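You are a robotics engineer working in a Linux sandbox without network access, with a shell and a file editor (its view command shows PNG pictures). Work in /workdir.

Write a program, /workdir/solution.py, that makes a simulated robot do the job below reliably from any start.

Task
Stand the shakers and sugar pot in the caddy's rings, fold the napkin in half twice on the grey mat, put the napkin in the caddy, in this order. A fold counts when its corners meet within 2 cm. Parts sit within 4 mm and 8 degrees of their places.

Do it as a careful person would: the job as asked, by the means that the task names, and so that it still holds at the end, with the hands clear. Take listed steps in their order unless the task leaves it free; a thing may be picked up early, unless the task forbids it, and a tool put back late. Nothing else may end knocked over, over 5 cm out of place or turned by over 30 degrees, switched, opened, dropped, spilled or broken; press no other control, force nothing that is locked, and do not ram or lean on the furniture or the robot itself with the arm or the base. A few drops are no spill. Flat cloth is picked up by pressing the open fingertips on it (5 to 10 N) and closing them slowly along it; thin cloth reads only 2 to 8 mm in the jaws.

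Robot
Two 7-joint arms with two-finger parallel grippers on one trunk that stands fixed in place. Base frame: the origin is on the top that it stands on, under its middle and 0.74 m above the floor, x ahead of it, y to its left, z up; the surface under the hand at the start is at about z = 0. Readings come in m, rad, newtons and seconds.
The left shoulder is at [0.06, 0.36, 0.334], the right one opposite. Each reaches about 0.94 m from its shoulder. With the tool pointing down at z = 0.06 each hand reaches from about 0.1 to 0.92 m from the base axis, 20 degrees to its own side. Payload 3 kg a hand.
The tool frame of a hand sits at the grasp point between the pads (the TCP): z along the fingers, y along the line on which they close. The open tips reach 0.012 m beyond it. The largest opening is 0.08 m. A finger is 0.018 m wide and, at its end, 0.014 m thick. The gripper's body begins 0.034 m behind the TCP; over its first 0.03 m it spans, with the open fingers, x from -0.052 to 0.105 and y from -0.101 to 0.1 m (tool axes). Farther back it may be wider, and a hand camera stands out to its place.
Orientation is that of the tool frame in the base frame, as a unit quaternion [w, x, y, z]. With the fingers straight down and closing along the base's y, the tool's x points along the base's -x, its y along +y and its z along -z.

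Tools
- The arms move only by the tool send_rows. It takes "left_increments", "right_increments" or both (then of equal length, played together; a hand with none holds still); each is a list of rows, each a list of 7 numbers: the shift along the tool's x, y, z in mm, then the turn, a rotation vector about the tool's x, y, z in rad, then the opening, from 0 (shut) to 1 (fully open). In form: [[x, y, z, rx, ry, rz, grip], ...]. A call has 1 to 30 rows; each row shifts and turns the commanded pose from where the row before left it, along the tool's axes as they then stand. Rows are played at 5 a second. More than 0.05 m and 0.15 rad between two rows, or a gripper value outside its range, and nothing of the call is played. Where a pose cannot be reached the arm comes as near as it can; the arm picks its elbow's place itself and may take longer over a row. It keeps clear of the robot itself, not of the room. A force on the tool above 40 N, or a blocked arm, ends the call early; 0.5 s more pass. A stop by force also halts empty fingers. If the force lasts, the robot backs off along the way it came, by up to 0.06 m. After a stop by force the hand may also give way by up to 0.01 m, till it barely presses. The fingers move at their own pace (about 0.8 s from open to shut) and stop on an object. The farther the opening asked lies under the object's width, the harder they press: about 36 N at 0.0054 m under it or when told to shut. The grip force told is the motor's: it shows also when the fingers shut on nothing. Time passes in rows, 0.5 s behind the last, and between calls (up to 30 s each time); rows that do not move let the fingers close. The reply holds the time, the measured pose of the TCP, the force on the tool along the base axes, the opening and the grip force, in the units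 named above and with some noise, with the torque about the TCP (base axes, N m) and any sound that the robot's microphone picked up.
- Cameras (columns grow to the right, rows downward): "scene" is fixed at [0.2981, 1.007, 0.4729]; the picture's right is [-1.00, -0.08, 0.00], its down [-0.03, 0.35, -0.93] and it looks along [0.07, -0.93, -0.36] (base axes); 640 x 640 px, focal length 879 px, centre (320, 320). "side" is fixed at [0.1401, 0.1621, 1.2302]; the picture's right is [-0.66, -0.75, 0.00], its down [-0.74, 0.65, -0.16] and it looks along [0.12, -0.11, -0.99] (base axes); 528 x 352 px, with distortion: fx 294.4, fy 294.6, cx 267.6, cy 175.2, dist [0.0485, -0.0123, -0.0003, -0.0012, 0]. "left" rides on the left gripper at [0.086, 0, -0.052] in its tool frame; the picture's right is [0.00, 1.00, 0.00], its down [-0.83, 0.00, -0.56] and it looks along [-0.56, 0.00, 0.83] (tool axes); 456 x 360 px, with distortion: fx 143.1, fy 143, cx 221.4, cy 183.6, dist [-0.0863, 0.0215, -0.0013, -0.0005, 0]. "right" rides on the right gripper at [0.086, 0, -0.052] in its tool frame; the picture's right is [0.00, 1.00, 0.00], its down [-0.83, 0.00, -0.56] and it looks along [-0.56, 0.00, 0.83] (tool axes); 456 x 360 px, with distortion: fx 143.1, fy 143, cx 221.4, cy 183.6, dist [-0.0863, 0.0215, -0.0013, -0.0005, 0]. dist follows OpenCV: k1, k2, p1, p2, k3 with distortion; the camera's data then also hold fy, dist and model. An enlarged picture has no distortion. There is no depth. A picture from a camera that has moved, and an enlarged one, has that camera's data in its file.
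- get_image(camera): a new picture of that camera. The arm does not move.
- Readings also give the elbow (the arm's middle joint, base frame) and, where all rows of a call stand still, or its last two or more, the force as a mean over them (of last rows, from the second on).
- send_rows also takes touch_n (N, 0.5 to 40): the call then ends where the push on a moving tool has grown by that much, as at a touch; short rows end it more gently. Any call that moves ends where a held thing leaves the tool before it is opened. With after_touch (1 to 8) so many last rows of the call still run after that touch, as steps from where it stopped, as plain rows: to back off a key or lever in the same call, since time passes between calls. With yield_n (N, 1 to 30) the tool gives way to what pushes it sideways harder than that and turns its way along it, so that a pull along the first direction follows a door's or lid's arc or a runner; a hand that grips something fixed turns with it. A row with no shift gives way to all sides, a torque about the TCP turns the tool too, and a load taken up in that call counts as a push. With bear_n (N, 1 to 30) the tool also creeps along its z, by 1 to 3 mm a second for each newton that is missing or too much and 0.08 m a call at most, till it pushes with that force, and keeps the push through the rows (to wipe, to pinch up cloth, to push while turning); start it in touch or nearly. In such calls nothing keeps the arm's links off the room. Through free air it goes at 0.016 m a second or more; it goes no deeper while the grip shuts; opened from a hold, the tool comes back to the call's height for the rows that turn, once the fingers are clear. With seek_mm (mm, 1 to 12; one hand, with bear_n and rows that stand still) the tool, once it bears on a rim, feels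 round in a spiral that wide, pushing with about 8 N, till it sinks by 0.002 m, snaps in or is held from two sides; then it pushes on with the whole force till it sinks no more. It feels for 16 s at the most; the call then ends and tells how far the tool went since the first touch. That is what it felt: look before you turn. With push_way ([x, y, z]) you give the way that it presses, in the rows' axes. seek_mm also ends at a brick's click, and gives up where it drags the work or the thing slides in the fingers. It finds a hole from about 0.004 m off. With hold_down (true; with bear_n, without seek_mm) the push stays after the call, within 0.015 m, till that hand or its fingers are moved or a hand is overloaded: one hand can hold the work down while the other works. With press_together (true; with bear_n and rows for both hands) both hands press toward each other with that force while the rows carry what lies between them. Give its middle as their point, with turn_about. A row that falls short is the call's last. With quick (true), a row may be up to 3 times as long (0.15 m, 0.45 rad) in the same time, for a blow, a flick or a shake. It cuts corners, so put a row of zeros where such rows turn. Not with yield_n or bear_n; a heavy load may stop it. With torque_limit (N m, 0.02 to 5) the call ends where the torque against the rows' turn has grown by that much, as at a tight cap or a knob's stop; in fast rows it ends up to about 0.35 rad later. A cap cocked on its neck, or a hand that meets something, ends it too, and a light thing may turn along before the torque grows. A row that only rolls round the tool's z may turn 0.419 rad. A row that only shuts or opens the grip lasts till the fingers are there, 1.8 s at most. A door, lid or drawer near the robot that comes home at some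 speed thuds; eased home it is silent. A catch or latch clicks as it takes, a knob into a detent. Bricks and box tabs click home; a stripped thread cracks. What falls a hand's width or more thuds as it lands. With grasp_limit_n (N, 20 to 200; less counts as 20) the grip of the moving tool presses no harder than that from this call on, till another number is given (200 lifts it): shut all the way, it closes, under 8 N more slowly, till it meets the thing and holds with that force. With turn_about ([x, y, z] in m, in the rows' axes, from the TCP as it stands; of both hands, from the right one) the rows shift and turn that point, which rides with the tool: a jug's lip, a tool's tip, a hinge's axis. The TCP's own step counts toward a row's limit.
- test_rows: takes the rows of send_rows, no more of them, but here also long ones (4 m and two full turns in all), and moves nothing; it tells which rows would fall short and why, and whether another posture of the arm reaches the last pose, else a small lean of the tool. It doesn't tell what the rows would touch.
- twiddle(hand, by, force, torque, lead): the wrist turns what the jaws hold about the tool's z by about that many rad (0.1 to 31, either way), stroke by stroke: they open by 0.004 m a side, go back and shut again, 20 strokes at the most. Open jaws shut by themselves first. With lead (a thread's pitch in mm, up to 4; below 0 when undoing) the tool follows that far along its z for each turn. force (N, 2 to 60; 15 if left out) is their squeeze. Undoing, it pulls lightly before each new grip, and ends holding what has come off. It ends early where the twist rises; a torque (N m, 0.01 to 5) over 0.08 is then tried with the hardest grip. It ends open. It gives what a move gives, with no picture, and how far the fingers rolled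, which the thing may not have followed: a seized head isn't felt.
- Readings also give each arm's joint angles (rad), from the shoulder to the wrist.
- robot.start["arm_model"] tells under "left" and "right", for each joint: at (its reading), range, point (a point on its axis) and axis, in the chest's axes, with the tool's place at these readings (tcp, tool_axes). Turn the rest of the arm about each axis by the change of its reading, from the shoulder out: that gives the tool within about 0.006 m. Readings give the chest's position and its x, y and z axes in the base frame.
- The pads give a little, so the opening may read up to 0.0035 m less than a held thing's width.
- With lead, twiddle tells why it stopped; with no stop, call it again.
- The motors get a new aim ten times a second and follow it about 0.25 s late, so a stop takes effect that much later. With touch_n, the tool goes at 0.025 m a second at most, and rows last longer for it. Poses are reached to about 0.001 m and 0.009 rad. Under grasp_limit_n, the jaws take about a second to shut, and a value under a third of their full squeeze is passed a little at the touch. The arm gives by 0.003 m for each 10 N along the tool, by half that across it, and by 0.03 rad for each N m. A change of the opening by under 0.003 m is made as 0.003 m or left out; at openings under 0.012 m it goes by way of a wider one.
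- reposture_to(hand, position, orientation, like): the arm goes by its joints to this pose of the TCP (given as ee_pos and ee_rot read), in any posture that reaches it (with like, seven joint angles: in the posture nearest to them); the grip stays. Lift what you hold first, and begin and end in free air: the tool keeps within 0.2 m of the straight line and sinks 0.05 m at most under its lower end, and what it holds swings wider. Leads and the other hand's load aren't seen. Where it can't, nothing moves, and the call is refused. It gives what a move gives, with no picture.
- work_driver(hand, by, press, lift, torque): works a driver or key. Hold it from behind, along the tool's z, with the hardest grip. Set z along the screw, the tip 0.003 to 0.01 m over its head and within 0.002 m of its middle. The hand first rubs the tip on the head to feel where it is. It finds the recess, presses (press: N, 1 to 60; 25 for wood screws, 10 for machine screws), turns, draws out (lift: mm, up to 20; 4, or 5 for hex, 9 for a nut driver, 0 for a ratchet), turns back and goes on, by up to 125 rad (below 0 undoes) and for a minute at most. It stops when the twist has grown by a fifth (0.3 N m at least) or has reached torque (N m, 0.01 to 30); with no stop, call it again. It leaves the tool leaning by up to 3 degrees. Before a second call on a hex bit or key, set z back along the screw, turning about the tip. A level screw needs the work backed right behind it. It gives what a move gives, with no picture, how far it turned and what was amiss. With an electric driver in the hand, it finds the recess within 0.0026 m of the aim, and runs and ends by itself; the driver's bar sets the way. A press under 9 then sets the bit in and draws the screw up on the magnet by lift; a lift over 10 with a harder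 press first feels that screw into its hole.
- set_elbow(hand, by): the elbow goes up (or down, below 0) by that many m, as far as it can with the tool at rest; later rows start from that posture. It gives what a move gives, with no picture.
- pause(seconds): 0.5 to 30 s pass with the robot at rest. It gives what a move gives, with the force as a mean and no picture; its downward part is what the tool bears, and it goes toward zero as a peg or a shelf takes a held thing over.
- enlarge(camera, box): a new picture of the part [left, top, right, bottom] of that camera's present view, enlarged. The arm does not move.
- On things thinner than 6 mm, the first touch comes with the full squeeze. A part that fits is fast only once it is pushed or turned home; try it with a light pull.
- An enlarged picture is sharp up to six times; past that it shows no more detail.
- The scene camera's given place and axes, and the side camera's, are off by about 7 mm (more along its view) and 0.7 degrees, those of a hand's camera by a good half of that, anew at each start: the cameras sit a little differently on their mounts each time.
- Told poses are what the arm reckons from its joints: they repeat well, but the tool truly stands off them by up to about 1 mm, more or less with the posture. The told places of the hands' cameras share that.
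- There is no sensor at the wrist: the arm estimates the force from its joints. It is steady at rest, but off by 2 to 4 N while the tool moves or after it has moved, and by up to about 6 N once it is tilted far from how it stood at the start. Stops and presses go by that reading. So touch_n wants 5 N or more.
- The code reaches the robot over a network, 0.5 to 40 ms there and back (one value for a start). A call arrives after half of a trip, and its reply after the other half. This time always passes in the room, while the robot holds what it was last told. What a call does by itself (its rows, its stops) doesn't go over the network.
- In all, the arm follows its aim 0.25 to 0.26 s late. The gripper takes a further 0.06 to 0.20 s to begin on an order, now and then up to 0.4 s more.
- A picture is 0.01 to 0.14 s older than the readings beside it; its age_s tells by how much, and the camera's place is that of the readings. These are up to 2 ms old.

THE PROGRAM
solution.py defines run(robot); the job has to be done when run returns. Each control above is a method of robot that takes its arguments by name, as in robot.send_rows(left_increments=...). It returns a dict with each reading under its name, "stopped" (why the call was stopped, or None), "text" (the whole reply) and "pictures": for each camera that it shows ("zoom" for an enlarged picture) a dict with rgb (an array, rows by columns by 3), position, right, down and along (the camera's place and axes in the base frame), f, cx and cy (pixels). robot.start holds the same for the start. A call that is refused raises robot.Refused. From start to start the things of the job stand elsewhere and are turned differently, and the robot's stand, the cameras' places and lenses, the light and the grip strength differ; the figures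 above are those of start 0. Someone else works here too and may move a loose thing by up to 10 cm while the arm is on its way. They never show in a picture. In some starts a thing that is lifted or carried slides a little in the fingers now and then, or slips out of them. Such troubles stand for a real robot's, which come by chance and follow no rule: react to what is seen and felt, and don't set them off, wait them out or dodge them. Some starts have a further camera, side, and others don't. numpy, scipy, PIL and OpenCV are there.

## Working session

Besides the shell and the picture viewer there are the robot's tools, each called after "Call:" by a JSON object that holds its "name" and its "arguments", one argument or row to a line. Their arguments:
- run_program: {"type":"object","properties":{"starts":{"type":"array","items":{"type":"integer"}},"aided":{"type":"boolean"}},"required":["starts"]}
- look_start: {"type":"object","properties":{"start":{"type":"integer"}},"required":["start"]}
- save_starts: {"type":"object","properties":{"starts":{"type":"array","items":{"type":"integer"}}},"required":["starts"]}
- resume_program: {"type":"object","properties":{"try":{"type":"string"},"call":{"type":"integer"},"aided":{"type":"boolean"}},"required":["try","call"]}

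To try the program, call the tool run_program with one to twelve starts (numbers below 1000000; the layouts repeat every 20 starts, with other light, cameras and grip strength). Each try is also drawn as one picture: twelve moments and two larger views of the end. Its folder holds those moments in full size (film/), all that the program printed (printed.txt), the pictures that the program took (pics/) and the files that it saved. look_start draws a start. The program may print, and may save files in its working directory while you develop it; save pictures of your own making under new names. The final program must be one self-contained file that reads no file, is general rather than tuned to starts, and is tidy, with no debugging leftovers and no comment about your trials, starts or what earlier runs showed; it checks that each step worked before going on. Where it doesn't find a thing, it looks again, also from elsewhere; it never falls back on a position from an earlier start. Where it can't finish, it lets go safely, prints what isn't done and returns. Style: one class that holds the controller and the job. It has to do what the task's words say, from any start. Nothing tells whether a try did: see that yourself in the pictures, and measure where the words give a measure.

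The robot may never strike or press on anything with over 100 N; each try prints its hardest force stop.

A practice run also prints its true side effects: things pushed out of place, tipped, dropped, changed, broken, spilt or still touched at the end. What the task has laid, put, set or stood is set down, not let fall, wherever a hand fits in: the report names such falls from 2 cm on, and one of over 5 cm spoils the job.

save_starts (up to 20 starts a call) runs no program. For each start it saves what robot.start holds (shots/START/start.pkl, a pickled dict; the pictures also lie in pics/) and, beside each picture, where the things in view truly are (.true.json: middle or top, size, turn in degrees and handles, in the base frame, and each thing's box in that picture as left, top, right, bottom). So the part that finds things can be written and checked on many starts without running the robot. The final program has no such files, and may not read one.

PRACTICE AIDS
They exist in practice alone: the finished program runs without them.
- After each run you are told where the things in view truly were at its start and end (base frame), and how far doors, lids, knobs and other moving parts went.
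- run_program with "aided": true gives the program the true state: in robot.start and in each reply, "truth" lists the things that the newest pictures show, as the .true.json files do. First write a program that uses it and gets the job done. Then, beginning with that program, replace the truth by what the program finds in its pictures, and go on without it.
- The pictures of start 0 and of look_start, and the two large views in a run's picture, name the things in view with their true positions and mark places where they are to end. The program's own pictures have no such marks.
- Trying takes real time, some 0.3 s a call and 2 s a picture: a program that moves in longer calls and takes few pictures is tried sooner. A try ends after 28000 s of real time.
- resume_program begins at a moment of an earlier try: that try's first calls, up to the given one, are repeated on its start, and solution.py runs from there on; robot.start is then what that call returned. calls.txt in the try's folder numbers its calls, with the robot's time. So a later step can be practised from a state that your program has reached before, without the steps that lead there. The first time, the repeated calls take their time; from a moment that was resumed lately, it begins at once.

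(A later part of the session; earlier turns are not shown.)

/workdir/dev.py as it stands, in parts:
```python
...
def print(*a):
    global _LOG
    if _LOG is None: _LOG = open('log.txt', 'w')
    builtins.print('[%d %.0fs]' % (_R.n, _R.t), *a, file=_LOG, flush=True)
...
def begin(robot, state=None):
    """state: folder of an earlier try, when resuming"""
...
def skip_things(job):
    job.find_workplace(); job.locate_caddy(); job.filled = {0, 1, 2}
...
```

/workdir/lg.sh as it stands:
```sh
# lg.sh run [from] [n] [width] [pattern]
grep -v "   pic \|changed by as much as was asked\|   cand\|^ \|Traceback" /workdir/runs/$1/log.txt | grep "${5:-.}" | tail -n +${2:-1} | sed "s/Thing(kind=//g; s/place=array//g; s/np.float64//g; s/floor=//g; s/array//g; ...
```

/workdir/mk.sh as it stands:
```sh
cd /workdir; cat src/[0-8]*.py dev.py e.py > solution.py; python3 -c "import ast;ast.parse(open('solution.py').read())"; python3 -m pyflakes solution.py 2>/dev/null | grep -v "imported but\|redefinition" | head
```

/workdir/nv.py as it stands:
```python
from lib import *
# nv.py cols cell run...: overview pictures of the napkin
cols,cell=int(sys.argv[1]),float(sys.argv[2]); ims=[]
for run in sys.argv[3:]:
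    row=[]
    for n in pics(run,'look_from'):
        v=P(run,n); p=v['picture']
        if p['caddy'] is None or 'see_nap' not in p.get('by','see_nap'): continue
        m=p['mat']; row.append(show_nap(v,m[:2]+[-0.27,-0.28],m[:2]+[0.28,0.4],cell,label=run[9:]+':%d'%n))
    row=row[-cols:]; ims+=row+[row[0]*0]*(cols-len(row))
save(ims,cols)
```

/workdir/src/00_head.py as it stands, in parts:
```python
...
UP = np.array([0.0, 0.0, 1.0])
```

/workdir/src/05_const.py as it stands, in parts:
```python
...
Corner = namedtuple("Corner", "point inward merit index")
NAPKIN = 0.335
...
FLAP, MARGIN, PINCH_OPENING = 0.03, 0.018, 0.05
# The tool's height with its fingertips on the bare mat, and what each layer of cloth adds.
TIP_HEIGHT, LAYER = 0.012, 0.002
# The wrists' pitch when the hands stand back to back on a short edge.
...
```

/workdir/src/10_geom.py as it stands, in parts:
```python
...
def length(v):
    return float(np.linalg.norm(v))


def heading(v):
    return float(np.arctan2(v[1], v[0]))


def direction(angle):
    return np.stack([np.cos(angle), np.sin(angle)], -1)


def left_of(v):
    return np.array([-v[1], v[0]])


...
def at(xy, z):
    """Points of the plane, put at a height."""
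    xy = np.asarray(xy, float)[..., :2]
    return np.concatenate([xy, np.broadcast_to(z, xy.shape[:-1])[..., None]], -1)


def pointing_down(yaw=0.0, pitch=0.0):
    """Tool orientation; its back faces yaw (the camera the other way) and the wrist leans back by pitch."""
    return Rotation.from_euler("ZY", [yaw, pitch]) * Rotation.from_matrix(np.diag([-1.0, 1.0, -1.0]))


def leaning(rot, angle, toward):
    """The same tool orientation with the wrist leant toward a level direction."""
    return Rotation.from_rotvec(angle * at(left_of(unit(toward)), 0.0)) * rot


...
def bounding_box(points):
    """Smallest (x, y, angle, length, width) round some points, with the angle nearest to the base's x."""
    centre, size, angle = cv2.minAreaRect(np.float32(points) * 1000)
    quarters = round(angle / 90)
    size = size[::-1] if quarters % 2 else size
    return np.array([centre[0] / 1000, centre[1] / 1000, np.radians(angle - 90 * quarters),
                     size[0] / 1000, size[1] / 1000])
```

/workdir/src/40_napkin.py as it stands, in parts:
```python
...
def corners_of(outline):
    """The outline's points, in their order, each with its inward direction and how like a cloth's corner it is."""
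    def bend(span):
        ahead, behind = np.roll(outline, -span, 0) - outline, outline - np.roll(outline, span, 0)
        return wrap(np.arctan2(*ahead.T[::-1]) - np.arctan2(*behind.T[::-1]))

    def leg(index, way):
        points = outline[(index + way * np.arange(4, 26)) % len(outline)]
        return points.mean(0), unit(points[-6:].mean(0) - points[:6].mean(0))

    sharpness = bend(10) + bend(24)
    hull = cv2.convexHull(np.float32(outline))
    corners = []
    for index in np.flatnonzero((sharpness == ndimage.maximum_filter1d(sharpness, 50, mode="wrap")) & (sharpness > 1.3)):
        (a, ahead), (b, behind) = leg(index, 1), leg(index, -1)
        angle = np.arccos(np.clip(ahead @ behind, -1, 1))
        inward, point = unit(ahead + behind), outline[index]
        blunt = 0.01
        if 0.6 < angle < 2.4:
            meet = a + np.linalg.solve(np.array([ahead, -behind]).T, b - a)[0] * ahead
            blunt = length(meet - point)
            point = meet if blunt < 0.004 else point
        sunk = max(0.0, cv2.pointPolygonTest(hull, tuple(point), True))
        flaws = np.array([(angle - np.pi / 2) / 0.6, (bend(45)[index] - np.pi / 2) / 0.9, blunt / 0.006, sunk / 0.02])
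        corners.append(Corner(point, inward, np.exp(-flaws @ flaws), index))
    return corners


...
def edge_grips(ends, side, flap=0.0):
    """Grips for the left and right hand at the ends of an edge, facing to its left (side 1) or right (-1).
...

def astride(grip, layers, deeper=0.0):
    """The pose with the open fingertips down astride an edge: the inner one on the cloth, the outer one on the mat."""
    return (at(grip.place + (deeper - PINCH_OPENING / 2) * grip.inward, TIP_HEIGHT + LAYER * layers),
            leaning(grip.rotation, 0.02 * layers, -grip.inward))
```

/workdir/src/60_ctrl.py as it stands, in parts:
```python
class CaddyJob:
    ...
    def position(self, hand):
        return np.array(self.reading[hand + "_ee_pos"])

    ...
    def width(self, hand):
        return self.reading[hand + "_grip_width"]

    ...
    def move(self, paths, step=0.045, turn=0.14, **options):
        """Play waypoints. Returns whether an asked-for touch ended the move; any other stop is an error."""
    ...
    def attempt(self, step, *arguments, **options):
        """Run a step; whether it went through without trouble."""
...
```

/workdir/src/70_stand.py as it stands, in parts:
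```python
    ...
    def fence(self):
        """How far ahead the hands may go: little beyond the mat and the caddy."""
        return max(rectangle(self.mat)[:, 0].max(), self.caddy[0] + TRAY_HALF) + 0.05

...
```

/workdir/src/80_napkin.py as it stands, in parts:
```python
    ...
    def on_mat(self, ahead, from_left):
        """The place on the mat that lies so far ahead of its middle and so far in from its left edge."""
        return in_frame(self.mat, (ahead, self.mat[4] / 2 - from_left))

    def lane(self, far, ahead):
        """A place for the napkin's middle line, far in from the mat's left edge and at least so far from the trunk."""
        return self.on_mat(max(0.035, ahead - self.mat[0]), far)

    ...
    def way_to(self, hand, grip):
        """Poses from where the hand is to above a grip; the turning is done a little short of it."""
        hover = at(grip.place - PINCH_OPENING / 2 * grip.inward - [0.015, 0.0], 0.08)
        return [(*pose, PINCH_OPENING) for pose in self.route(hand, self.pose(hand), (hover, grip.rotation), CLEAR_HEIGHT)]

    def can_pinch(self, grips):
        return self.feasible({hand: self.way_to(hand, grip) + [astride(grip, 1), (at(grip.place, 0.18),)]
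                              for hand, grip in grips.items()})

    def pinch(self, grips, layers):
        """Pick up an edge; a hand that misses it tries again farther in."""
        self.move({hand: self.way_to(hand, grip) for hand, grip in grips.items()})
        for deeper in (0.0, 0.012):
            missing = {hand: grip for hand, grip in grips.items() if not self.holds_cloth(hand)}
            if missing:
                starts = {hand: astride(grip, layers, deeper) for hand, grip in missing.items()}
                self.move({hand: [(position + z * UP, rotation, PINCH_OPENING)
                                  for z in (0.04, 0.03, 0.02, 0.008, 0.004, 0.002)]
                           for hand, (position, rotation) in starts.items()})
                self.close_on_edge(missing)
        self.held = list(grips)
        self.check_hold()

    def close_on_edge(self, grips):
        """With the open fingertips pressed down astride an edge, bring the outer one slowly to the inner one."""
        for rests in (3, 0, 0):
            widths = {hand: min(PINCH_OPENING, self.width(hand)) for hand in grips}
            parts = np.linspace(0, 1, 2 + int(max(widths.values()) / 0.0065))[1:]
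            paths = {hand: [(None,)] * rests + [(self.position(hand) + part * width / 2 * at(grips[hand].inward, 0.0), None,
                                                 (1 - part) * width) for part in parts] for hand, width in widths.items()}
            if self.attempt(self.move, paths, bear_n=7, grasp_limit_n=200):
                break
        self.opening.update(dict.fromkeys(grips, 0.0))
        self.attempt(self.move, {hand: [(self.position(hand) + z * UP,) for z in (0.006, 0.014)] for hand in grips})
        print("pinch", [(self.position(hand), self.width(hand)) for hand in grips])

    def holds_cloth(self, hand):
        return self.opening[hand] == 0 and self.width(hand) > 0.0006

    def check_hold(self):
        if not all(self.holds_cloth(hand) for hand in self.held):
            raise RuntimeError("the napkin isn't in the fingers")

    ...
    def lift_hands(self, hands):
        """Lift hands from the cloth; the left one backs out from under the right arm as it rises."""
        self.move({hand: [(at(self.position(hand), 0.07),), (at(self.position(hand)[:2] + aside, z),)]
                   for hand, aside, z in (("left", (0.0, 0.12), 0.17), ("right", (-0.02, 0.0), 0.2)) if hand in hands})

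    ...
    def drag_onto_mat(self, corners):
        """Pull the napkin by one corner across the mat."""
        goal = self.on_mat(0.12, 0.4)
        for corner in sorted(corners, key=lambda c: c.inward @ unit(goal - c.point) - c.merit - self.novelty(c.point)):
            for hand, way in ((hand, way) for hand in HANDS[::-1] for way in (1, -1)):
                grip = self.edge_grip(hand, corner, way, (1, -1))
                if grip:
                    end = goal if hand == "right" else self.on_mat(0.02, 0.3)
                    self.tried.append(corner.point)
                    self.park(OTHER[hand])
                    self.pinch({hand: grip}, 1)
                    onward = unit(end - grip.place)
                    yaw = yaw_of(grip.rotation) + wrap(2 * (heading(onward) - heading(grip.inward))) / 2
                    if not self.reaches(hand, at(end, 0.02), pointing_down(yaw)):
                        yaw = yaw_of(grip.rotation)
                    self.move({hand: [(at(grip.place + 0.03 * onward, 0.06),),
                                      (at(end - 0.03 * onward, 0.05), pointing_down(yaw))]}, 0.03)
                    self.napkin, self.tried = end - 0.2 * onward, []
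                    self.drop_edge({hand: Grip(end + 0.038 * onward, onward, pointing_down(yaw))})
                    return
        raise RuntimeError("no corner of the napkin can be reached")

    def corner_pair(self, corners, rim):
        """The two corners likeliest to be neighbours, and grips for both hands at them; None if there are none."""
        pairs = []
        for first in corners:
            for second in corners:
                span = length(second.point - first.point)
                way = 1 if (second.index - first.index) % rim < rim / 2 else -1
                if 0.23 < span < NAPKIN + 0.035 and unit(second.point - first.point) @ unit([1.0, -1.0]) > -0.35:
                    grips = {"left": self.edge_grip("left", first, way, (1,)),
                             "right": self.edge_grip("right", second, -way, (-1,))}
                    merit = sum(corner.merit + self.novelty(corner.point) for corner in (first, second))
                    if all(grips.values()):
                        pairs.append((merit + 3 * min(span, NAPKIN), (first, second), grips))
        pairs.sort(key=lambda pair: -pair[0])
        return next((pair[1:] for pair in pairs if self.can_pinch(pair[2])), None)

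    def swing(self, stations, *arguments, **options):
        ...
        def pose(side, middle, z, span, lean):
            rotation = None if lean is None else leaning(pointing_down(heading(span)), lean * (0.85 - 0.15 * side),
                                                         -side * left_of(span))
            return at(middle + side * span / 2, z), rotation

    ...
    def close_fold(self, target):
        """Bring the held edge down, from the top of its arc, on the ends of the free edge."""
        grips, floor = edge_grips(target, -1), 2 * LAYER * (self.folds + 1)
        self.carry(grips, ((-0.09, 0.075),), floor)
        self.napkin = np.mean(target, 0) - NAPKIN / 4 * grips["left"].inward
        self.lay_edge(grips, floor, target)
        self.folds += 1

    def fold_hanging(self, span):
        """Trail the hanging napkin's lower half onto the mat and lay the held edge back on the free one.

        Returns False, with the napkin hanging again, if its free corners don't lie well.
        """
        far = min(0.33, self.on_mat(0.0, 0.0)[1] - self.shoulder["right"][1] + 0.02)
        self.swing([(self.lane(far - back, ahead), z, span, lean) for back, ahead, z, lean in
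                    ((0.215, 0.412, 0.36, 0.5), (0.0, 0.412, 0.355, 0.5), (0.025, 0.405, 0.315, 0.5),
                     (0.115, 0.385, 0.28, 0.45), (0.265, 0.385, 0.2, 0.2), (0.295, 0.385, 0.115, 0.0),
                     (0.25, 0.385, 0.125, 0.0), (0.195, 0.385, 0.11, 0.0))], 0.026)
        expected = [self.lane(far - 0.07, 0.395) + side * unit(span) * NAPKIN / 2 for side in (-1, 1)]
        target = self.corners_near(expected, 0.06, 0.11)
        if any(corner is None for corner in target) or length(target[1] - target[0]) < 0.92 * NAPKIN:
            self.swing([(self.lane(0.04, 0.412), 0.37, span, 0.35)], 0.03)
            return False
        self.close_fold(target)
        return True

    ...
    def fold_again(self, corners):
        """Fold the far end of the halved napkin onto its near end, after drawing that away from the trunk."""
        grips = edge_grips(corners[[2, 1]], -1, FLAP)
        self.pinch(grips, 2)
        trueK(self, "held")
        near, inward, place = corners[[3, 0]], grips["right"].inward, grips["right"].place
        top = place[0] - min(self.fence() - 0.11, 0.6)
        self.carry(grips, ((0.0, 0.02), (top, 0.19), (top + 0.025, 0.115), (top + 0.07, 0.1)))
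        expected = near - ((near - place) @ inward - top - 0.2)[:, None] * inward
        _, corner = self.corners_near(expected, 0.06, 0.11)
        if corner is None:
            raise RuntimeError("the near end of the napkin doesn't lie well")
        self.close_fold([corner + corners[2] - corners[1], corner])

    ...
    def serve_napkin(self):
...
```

View /workdir/v/m.png

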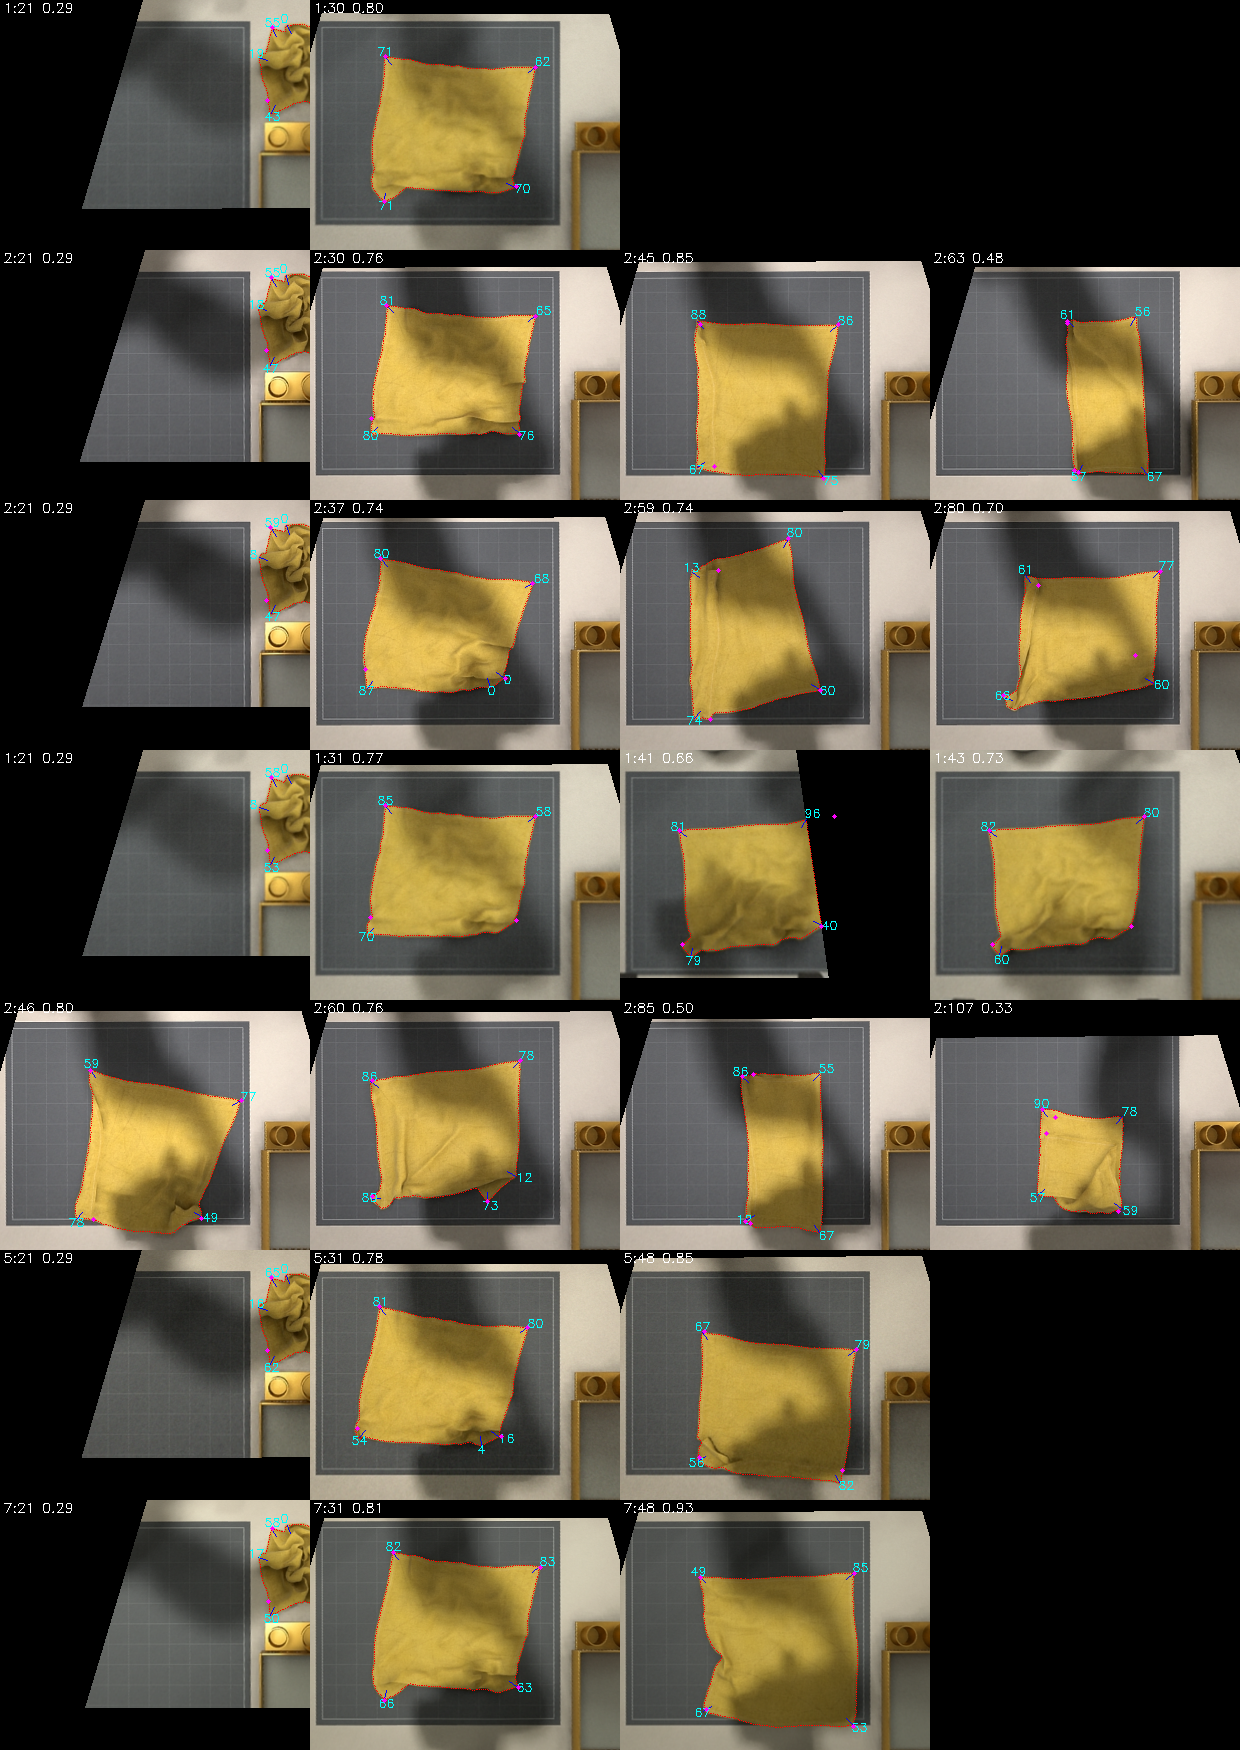

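```bash
cd /workdir && for r in 047 048; do sh lg.sh ${r}_start1 1 30 150 "\] K "; done
python3 - <<'E'
import re
p='src/80_napkin.py'; s=open(p).read()
def rep(a,b):
    global s
    assert s.count(a)==1,(s.count(a),a); s=s.replace(a,b)
# position based pinch
i=s.index('    def pinch(self'); j=s.index('    def holds_cloth')
s=s[:i]+'''    def pinch(self, grips, layers):
        """Pick up an edge; a hand that misses it tries again farther in."""
        self.move({hand: self.way_to(hand, grip) for hand, grip in grips.items()})
        for deeper in (0.0, 0.012):
            missing = {hand: grip._replace(place=grip.place + deeper * grip.inward)
                       for hand, grip in grips.items() if not self.holds_cloth(hand)}
            if missing:
                self.close_on_edge(missing, layers)
        self.held = list(grips)
        self.check_hold()

    def close_on_edge(self, grips, layers):
        """Press the open fingertips down astride an edge and bring the outer one slowly to the inner one."""
        down = [(PINCH_OPENING, z) for z in (0.04, 0.03, 0.02, 0.008, 0.003, 0.0, 0.0, 0.0)]
        for _ in range(3):
            widest = PINCH_OPENING if down else min(PINCH_OPENING, max(map(self.width, grips)))
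            closing = [(opening, 0.0) for opening in np.linspace(widest, 0, 2 + int(widest / 0.005))[1:]]
            if self.attempt(self.move, {hand: [astride(grip, layers, *station) for station in down + closing]
                                        for hand, grip in grips.items()}, grasp_limit_n=200):
                break
            down = []
        print("press", [(self.position(hand)[2], self.reading[hand + "_ft_force"][2]) for hand in grips])
        self.opening.update(dict.fromkeys(grips, 0.0))
        self.attempt(self.move, {hand: [(self.position(hand) + z * UP,) for z in (0.006, 0.014)] for hand in grips})
        print("pinch", [(self.position(hand), self.width(hand)) for hand in grips])

'''+s[j:]
rep('''[astride(grip, 1), (at(grip.place, 0.18),)]''','''[astride(grip, 1, PINCH_OPENING), (at(grip.place, 0.18),)]''')
rep('''        self.move({hand: [(at(self.position(hand), 0.07),), (at(self.position(hand)[:2] + aside, z),)]
                   for hand, aside, z in (("left", (0.0, 0.12), 0.17), ("right", (-0.02, 0.0), 0.2)) if hand in hands})''',
'''        ways = {"left": ((0.0, 0.02, 0.06), (0.0, 0.13, 0.17)), "right": ((0.0, 0.0, 0.08), (-0.02, 0.0, 0.2))}
        self.move({hand: [(at(self.position(hand)[:2] + (x, y), z),) for x, y, z in ways[hand]] for hand in hands})''')
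rep('self.on_mat(0.02, 0.3)','self.on_mat(0.0, 0.24)')
rep('''            rotation = None if lean is None else leaning(pointing_down(heading(span)), lean * (0.85 - 0.15 * side),
                                                         -side * left_of(span))
''','''            rotation = None if lean is None else leaning(pointing_down(heading(span), 0.4 * lean * (1 - side)),
                                                         lean * (0.85 - 0.15 * side), -side * left_of(span))
''')
rep('''pairs.append((merit + 3 * min(span, NAPKIN), (first, second), grips))''','''pairs.append((merit + 3 * min(span, NAPKIN) + (second.point - first.point)[0] / span,
                                      (first, second), grips))''')
open(p,'w').write(s)
p='src/40_napkin.py'; s=open(p).read()
i=s.index('def astride')
s=s[:i]+'''def astride(grip, layers, opening, z=0.0):
    """The waypoint with the inner fingertip pressed on the cloth at a grip, and the outer one on the mat (or z above)."""
    return (at(grip.place - opening / 2 * grip.inward, PRESS_HEIGHT + 0.0004 * layers + z),
            leaning(grip.rotation, 0.02 * layers, -grip.inward), opening)
'''
rep('''    sharpness = bend(10) + bend(24)
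''','''    sharpness = np.maximum(bend(10) + bend(24), 0.6 * bend(24) + 0.9 * bend(45))
''')
open(p,'w').write(s)
p='src/05_const.py'; s=open(p).read()
rep('''# The tool's height with its fingertips on the bare mat, and what each layer of cloth adds.
TIP_HEIGHT, LAYER = 0.012, 0.002''','''# The tool's height with its fingertips on the bare mat, its aim for pressing them on with some 7 N, a cloth's thickness.
TIP_HEIGHT, PRESS_HEIGHT, LAYER = 0.012, 0.0099, 0.002''')
open(p,'w').write(s)
E
python3 nv.py 4 0.0022 058_start2 059_start1 059_start2 059_start5 058_start16 >/dev/null
```

```text
[9 209s] K held [[368,-237,7],[375,-222,14],[387,-228,15],[365,-225,3]] open 0.16
[11 211s] K hang [[439,-238,94],[421,-221,106],[426,-232,117],[459,-223,84]] open 0.08
[15 224s] K laid [[546,46,11],[551,66,20],[562,55,19],[542,65,7]] open 0.16
[17 228s] K opened [[532,47,5],[505,69,8],[502,59,14],[541,65,5]] open 0.23
[19 229s] K up [[529,49,9],[506,69,9],[502,60,17],[541,65,6]] open 0.23
[9 205s] K held [[360,-242,10],[365,-221,15],[378,-228,15],[359,-233,3]] open 0.19
[11 207s] K hang [[419,-242,88],[418,-225,97],[418,-230,109],[448,-237,87]] open 0.11
[15 220s] K laid [[532,45,15],[535,67,19],[547,58,19],[540,52,7]] open 0.19
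[17 224s] K opened [[495,58,7],[494,72,17],[498,62,16],[537,53,5]] open 0.24
[19 225s] K up [[495,57,6],[496,69,17],[499,59,17],[537,53,7]] open 0.24
```

View /workdir/v/m.png

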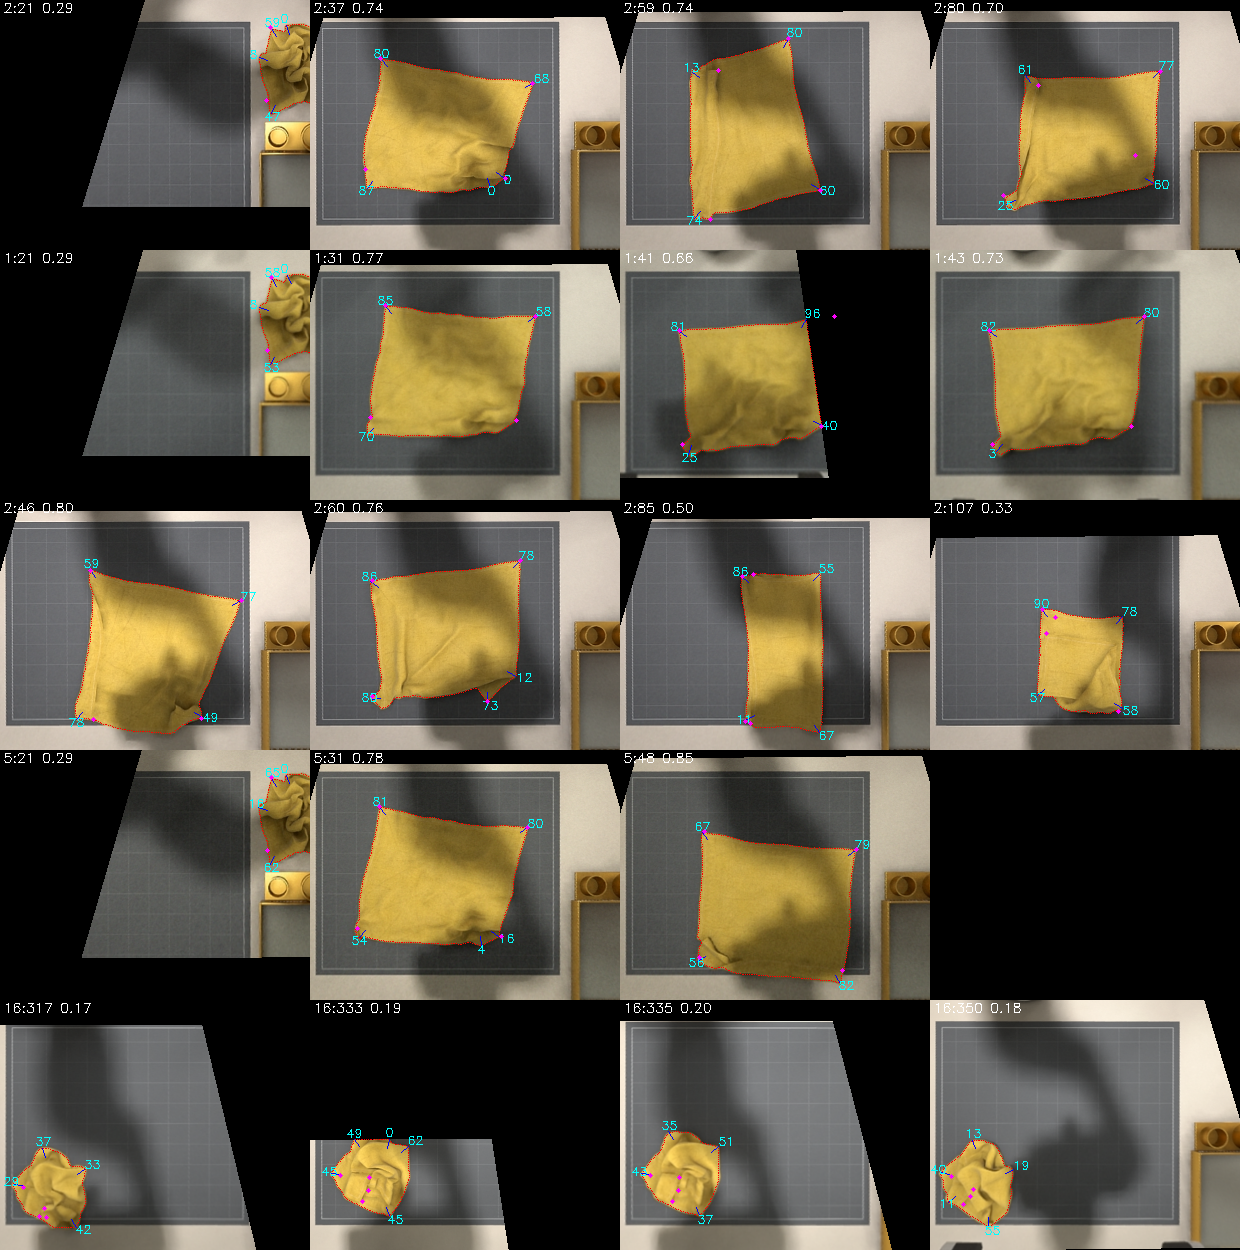

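```bash
cd /workdir && python3 - <<'E'
def rep(a,b):
    global s
    assert s.count(a)==1,(s.count(a),a); s=s.replace(a,b)
p='src/40_napkin.py'; s=open(p).read()
rep('''    sharpness = np.maximum(bend(10) + bend(24), 0.6 * bend(24) + 0.9 * bend(45))
''','''    sharpness = bend(10) + bend(24)
''')
rep('''        corners.append(Corner(point, inward, np.exp(-flaws @ flaws), index))
    return corners
''','''        if flaws @ flaws < 2.0:
            corners.append(Corner(point, inward, np.exp(-flaws @ flaws), index))
    for outward in direction(bounding_box(outline)[2] + np.array([1, 3, 5, 7]) * np.pi / 4):
        index = np.argmax(outline @ outward)
        if all(length(corner.point - outline[index]) > 0.035 for corner in corners):
            corners.append(Corner(outline[index], -outward, 0.0, index))
    return corners
''')
rep('''    """The outline's points, in their order, each with its inward direction and how like a cloth's corner it is."""''',
'''    """The outline's sharp points and blunt extremes, each with its inward direction and how like a corner it is."""''')
open(p,'w').write(s)
p='src/80_napkin.py'; s=open(p).read()
rep('''top = place[0] - min(self.fence() - 0.11, 0.6)''','''top = place[0] - min(self.fence() - 0.11, 0.6)''')
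open(p,'w').write(s)
E
python3 - <<'E'
import re
s=open('/workdir/runs/058_start13/log.txt').read()
for l in s.split('\n'):
    if re.search(r'shape 1|K held|pinch|Trouble|K seen1',l): print(l[:200])
E
cat > e.py <<'E'
@guarded
def run(robot):
    job=begin(robot); skip_things(job); job.serve_napkin()
E
```

```text
[26 48s] pinch [(array([0.3067, 0.0029, 0.0265]), 0.0017)]
[44 83s] pinch [(array([ 0.457 , -0.1906,  0.0237]), 0.002), (array([ 0.4629, -0.4698,  0.0253]), 0.0017)]
[65 139s] pinch [(array([ 0.3188, -0.1365,  0.0263]), 0.002), (array([ 0.613 , -0.2028,  0.0251]), 0.002)]
[86 178s] K seen1 [[256, -300, 11], [587, -303, 4], [587, -314, 1], [257, -301, 1]] open 0.51 top 0.016 gaps [331, 330, 10, 11, 331, 330]
[86 178s] shape 1 [[251, -300], [585, -310], [605, -146], [254, -136]] [-1. -1. 16. -4.] 1.016
[88 186s] Trouble: stopped in row 21 (left hand): the force on the tool passed its limit at 40 N (the readings are from after the stop); the commanded pose is now the measured one
[89 187s]    >> pinch stopped (left hand): the force on the tool passed its limit at 40 N (the readings are from after the stop); the commanded pose is now the measured one
[90 188s]    >> pinch stopped in row 3 (left hand): the force on the tool passed its limit at 40 N (the readings are from after the stop); the commanded pose is now the measured one
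[90 188s] Trouble: stopped in row 3 (left hand): the force on the tool passed its limit at 40 N (the readings are from after the stop); the commanded pose is now the measured one
    self.pinch(grips, 2)
  File "solution.py", line 1071, in pinch
```

```bash
cd /workdir && python3 - <<'E'
def rep(a,b):
    global s
    assert s.count(a)==1,(s.count(a),a); s=s.replace(a,b)
p='src/80_napkin.py'; s=open(p).read()
rep('''max(0.035, ahead - self.mat[0])''','''max(0.02, ahead - self.mat[0])''')
rep('''far = min(0.33, self.on_mat(0.0, 0.0)[1] - self.shoulder["right"][1] + 0.02)''','''far = min(0.315, self.on_mat(0.0, 0.0)[1] - self.shoulder["right"][1] - 0.01)''')
rep('''((0.215, 0.412, 0.36, 0.5), (0.0, 0.412, 0.355, 0.5), (0.025, 0.405, 0.315, 0.5),
                     (0.115, 0.385, 0.28, 0.45), (0.265, 0.385, 0.2, 0.2), (0.295, 0.385, 0.115, 0.0),
                     (0.25, 0.385, 0.125, 0.0), (0.195, 0.385, 0.11, 0.0))''','''((0.215, 0.407, 0.36, 0.5), (0.0, 0.407, 0.355, 0.5), (0.025, 0.4, 0.315, 0.5),
                     (0.115, 0.38, 0.28, 0.45), (0.275, 0.38, 0.2, 0.2), (0.305, 0.38, 0.115, 0.0),
                     (0.26, 0.38, 0.125, 0.0), (0.205, 0.38, 0.11, 0.0))''')
rep('self.lane(far - 0.07, 0.395)','self.lane(far - 0.075, 0.39) + [0.01, 0.0]')
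rep('''        grips = edge_grips(corners[[2, 1]], -1, FLAP)
''','''        ends = np.minimum(corners[[2, 1]], [self.fence() - 0.095, np.inf])
        grips = edge_grips(ends, -1, FLAP)
''')
rep('''self.close_fold([corner + corners[2] - corners[1], corner])''','''self.close_fold([corner + ends[0] - ends[1], corner])''')
open(p,'w').write(s)
E
sh mk.sh
```

```text
(no output)
```

Call:
{"name": "run_program", "arguments": {
  "starts": [1,2,5,7,13,16,3,9],
  "aided": true
}}

```text
start 1: the program ran to its end; ended at 69 s after 35 calls; force stops 0; side effects: spring napkin is still touched; picture: runs/062_start1/film.png
truly, at the start (base frame, m): shaker middle [0.232, 0.28, 0.037], turned 112.0 degrees; shaker middle [0.421, 0.312, 0.037], turned 122.0 degrees; sugar pot middle [0.34, 0.346, 0.037], turned 117.0 degrees; napkin middle [0.276, 0.108, 0.014], its own corners [[0.219, 0.187, 0.001], [0.19, 0.031, 0.001], [0.351, 0.022, 0.001], [0.353, 0.205, 0.001]], 30% lying open; grey mat top [0.4, -0.285, 0.0], turned 90.0 degrees; caddy top [0.575, 0.125, 0.005], turned 90.0 degrees; caddy middle [0.544, 0.125, 0.013], turned 90.0 degrees
truly, at the end (base frame, m): shaker middle [0.232, 0.28, 0.037], turned 112.0 degrees; shaker middle [0.421, 0.312, 0.037], turned 122.0 degrees; sugar pot middle [0.34, 0.346, 0.037], turned 117.0 degrees; napkin middle [0.427, -0.111, 0.107], its own corners [[0.293, -0.072, 0.261], [0.253, -0.175, 0.001], [0.519, -0.211, 0.001], [0.555, -0.099, 0.276]], 40% lying open; grey mat top [0.4, -0.285, 0.0], turned 90.0 degrees; caddy top [0.575, 0.125, 0.005], turned 90.0 degrees; caddy middle [0.544, 0.125, 0.013], turned 90.0 degrees
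EXC RuntimeError: an arm fell short of its aim

start 2: the program ran to its end; ended at 70 s after 35 calls; force stops 0; side effects: spring napkin is still touched; picture: runs/062_start2/film.png
truly, at the start (base frame, m): shaker middle [0.093, 0.122, 0.037], turned 121.0 degrees; shaker middle [0.362, 0.236, 0.037], turned 91.0 degrees; sugar pot middle [0.284, 0.255, 0.037], turned 125.0 degrees; napkin middle [0.276, 0.108, 0.014], its own corners [[0.219, 0.187, 0.001], [0.19, 0.031, 0.001], [0.351, 0.022, 0.001], [0.353, 0.205, 0.001]], 30% lying open; grey mat top [0.4, -0.285, 0.0], turned 90.0 degrees; caddy top [0.575, 0.125, 0.005], turned 90.0 degrees; caddy middle [0.544, 0.125, 0.013], turned 90.0 degrees
truly, at the end (base frame, m): shaker middle [0.093, 0.122, 0.037], turned 121.0 degrees; shaker middle [0.362, 0.236, 0.037], turned 91.0 degrees; sugar pot middle [0.284, 0.255, 0.037], turned 125.0 degrees; napkin middle [0.467, -0.156, 0.083], its own corners [[0.29, -0.09, 0.21], [0.321, -0.254, 0.001], [0.598, -0.261, 0.001], [0.495, -0.076, 0.189]], 38% lying open; grey mat top [0.4, -0.285, 0.0], turned 90.0 degrees; caddy top [0.575, 0.125, 0.005], turned 90.0 degrees; caddy middle [0.544, 0.125, 0.013], turned 90.0 degrees
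EXC RuntimeError: an arm fell short of its aim

start 5: the program ran to its end; ended at 75 s after 36 calls; force stops 0; side effects: spring napkin is still touched; picture: runs/062_start5/film.png
truly, at the start (base frame, m): shaker middle [0.239, 0.242, 0.037], turned 112.0 degrees; shaker middle [0.349, 0.246, 0.037], turned 105.0 degrees; sugar pot middle [0.331, 0.344, 0.037], turned 70.0 degrees; napkin middle [0.276, 0.108, 0.014], its own corners [[0.219, 0.187, 0.001], [0.19, 0.031, 0.001], [0.351, 0.022, 0.001], [0.353, 0.205, 0.001]], 30% lying open; grey mat top [0.4, -0.285, 0.0], turned 90.0 degrees; caddy top [0.575, 0.125, 0.005], turned 90.0 degrees; caddy middle [0.544, 0.125, 0.013], turned 90.0 degrees
truly, at the end (base frame, m): shaker middle [0.239, 0.242, 0.037], turned 112.0 degrees; shaker middle [0.349, 0.246, 0.037], turned 105.0 degrees; sugar pot middle [0.331, 0.344, 0.037], turned 70.0 degrees; napkin middle [0.416, -0.132, 0.09], its own corners [[0.273, -0.081, 0.236], [0.24, -0.213, 0.001], [0.485, -0.251, 0.001], [0.542, -0.102, 0.253]], 48% lying open; grey mat top [0.4, -0.285, 0.0], turned 90.0 degrees; caddy top [0.575, 0.125, 0.005], turned 90.0 degrees; caddy middle [0.544, 0.125, 0.013], turned 90.0 degrees
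EXC RuntimeError: an arm fell short of its aim

start 7: the program ran to its end; ended at 186 s after 91 calls; force stops 0; side effects: none; picture: runs/062_start7/film.png
truly, at the start (base frame, m): shaker middle [0.125, 0.198, 0.037], turned 65.0 degrees; shaker middle [0.417, 0.291, 0.037], turned 123.0 degrees; sugar pot middle [0.284, 0.267, 0.037], turned 100.0 degrees; napkin middle [0.276, 0.108, 0.014], its own corners [[0.219, 0.187, 0.001], [0.19, 0.031, 0.001], [0.351, 0.022, 0.001], [0.353, 0.205, 0.001]], 30% lying open; grey mat top [0.4, -0.285, 0.0], turned 90.0 degrees; caddy top [0.575, 0.125, 0.005], turned 90.0 degrees; caddy middle [0.544, 0.125, 0.013], turned 90.0 degrees
truly, at the end (base frame, m): shaker middle [0.125, 0.198, 0.037], turned 65.0 degrees; shaker middle [0.417, 0.291, 0.037], turned 123.0 degrees; sugar pot middle [0.284, 0.267, 0.037], turned 100.0 degrees; napkin middle [0.48, -0.146, 0.006], its own corners [[0.385, -0.249, 0.007], [0.392, -0.244, 0.007], [0.399, -0.239, 0.006], [0.562, -0.073, 0.006]], 30% lying open; grey mat top [0.4, -0.285, 0.0], turned 90.0 degrees; caddy top [0.575, 0.125, 0.005], turned 90.0 degrees; caddy middle [0.544, 0.125, 0.013], turned 90.0 degrees
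EXC RuntimeError: bad fold

start 13: the program ran to its end; ended at 73 s after 36 calls; force stops 0; side effects: spring napkin is still touched; picture: runs/062_start13/film.png
truly, at the start (base frame, m): shaker middle [0.132, 0.218, 0.037], turned 95.0 degrees; shaker middle [0.311, 0.205, 0.037], turned 75.0 degrees; sugar pot middle [0.24, 0.234, 0.037], turned 127.0 degrees; napkin middle [0.226, 0.058, 0.014], its own corners [[0.169, 0.137, 0.001], [0.14, -0.019, 0.001], [0.301, -0.028, 0.001], [0.303, 0.155, 0.001]], 30% lying open; grey mat top [0.35, -0.335, 0.0], turned 90.0 degrees; caddy top [0.525, 0.075, 0.005], turned 90.0 degrees; caddy middle [0.494, 0.075, 0.013], turned 90.0 degrees
truly, at the end (base frame, m): shaker middle [0.132, 0.218, 0.037], turned 95.0 degrees; shaker middle [0.311, 0.205, 0.037], turned 75.0 degrees; sugar pot middle [0.24, 0.234, 0.037], turned 127.0 degrees; napkin middle [0.38, -0.338, 0.005], its own corners [[0.233, -0.178, 0.012], [0.202, -0.465, 0.001], [0.473, -0.512, 0.001], [0.51, -0.216, 0.001]], 77% lying open; grey mat top [0.35, -0.335, 0.0], turned 90.0 degrees; caddy top [0.525, 0.075, 0.005], turned 90.0 degrees; caddy middle [0.494, 0.075, 0.013], turned 90.0 degrees
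EXC RuntimeError: the napkin isn't in the fingers

start 16: the program ran to its end; ended at 120 s after 53 calls; force stops 0; side effects: spring napkin is still touched; picture: runs/062_start16/film.png
truly, at the start (base frame, m): shaker middle [0.283, 0.231, 0.037], turned 97.0 degrees; shaker middle [0.336, 0.282, 0.037], turned 86.0 degrees; sugar pot middle [0.38, 0.358, 0.037], turned 58.0 degrees; napkin middle [0.276, 0.108, 0.014], its own corners [[0.219, 0.187, 0.001], [0.19, 0.031, 0.001], [0.351, 0.022, 0.001], [0.353, 0.205, 0.001]], 30% lying open; grey mat top [0.4, -0.285, 0.0], turned 90.0 degrees; caddy top [0.575, 0.125, 0.005], turned 90.0 degrees; caddy middle [0.544, 0.125, 0.013], turned 90.0 degrees
truly, at the end (base frame, m): shaker middle [0.283, 0.231, 0.037], turned 97.0 degrees; shaker middle [0.336, 0.282, 0.037], turned 86.0 degrees; sugar pot middle [0.38, 0.358, 0.037], turned 58.0 degrees; napkin middle [0.438, -0.068, 0.17], its own corners [[0.292, -0.049, 0.006], [0.334, -0.034, 0.314], [0.515, -0.103, 0.325], [0.448, -0.07, 0.016]], 10% lying open; grey mat top [0.4, -0.285, 0.0], turned 90.0 degrees; caddy top [0.575, 0.125, 0.005], turned 90.0 degrees; caddy middle [0.544, 0.125, 0.013], turned 90.0 degrees
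EXC RuntimeError: an arm fell short of its aim

start 3: the program ran to its end; ended at 213 s after 103 calls; force stops 0; side effects: none; picture: runs/062_start3/film.png
truly, at the start (base frame, m): shaker middle [0.132, 0.166, 0.037], turned 78.0 degrees; shaker middle [0.346, 0.255, 0.037], turned 122.0 degrees; sugar pot middle [0.369, 0.358, 0.037], turned 122.0 degrees; napkin middle [0.276, 0.108, 0.014], its own corners [[0.219, 0.187, 0.001], [0.19, 0.031, 0.001], [0.351, 0.022, 0.001], [0.353, 0.205, 0.001]], 30% lying open; grey mat top [0.4, -0.285, 0.0], turned 90.0 degrees; caddy top [0.575, 0.125, 0.005], turned 90.0 degrees; caddy middle [0.544, 0.125, 0.013], turned 90.0 degrees
truly, at the end (base frame, m): shaker middle [0.132, 0.166, 0.037], turned 78.0 degrees; shaker middle [0.346, 0.255, 0.037], turned 122.0 degrees; sugar pot middle [0.369, 0.358, 0.037], turned 122.0 degrees; napkin middle [0.461, -0.145, 0.005], its own corners [[0.402, -0.242, 0.003], [0.382, -0.258, 0.007], [0.378, -0.257, 0.001], [0.556, -0.051, 0.007]], 32% lying open; grey mat top [0.4, -0.285, 0.0], turned 90.0 degrees; caddy top [0.575, 0.125, 0.005], turned 90.0 degrees; caddy middle [0.544, 0.125, 0.013], turned 90.0 degrees
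EXC RuntimeError: bad fold

start 9: the program ran to its end; ended at 70 s after 35 calls; force stops 0; side effects: spring napkin is still touched; picture: runs/062_start9/film.png
truly, at the start (base frame, m): shaker middle [0.17, 0.244, 0.037], turned 77.0 degrees; shaker middle [0.234, 0.257, 0.037], turned 87.0 degrees; sugar pot middle [0.266, 0.326, 0.037], turned 115.0 degrees; napkin middle [0.276, 0.108, 0.014], its own corners [[0.219, 0.187, 0.001], [0.19, 0.031, 0.001], [0.351, 0.022, 0.001], [0.353, 0.205, 0.001]], 30% lying open; grey mat top [0.4, -0.285, 0.0], turned 90.0 degrees; caddy top [0.575, 0.125, 0.005], turned 90.0 degrees; caddy middle [0.544, 0.125, 0.013], turned 90.0 degrees
truly, at the end (base frame, m): shaker middle [0.17, 0.244, 0.037], turned 77.0 degrees; shaker middle [0.234, 0.257, 0.037], turned 87.0 degrees; sugar pot middle [0.266, 0.326, 0.037], turned 115.0 degrees; napkin middle [0.437, -0.102, 0.113], its own corners [[0.278, -0.075, 0.252], [0.29, -0.198, 0.001], [0.54, -0.169, 0.001], [0.547, -0.085, 0.263]], 36% lying open; grey mat top [0.4, -0.285, 0.0], turned 90.0 degrees; caddy top [0.575, 0.125, 0.005], turned 90.0 degrees; caddy middle [0.544, 0.125, 0.013], turned 90.0 degrees
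EXC RuntimeError: an arm fell short of its aim
```

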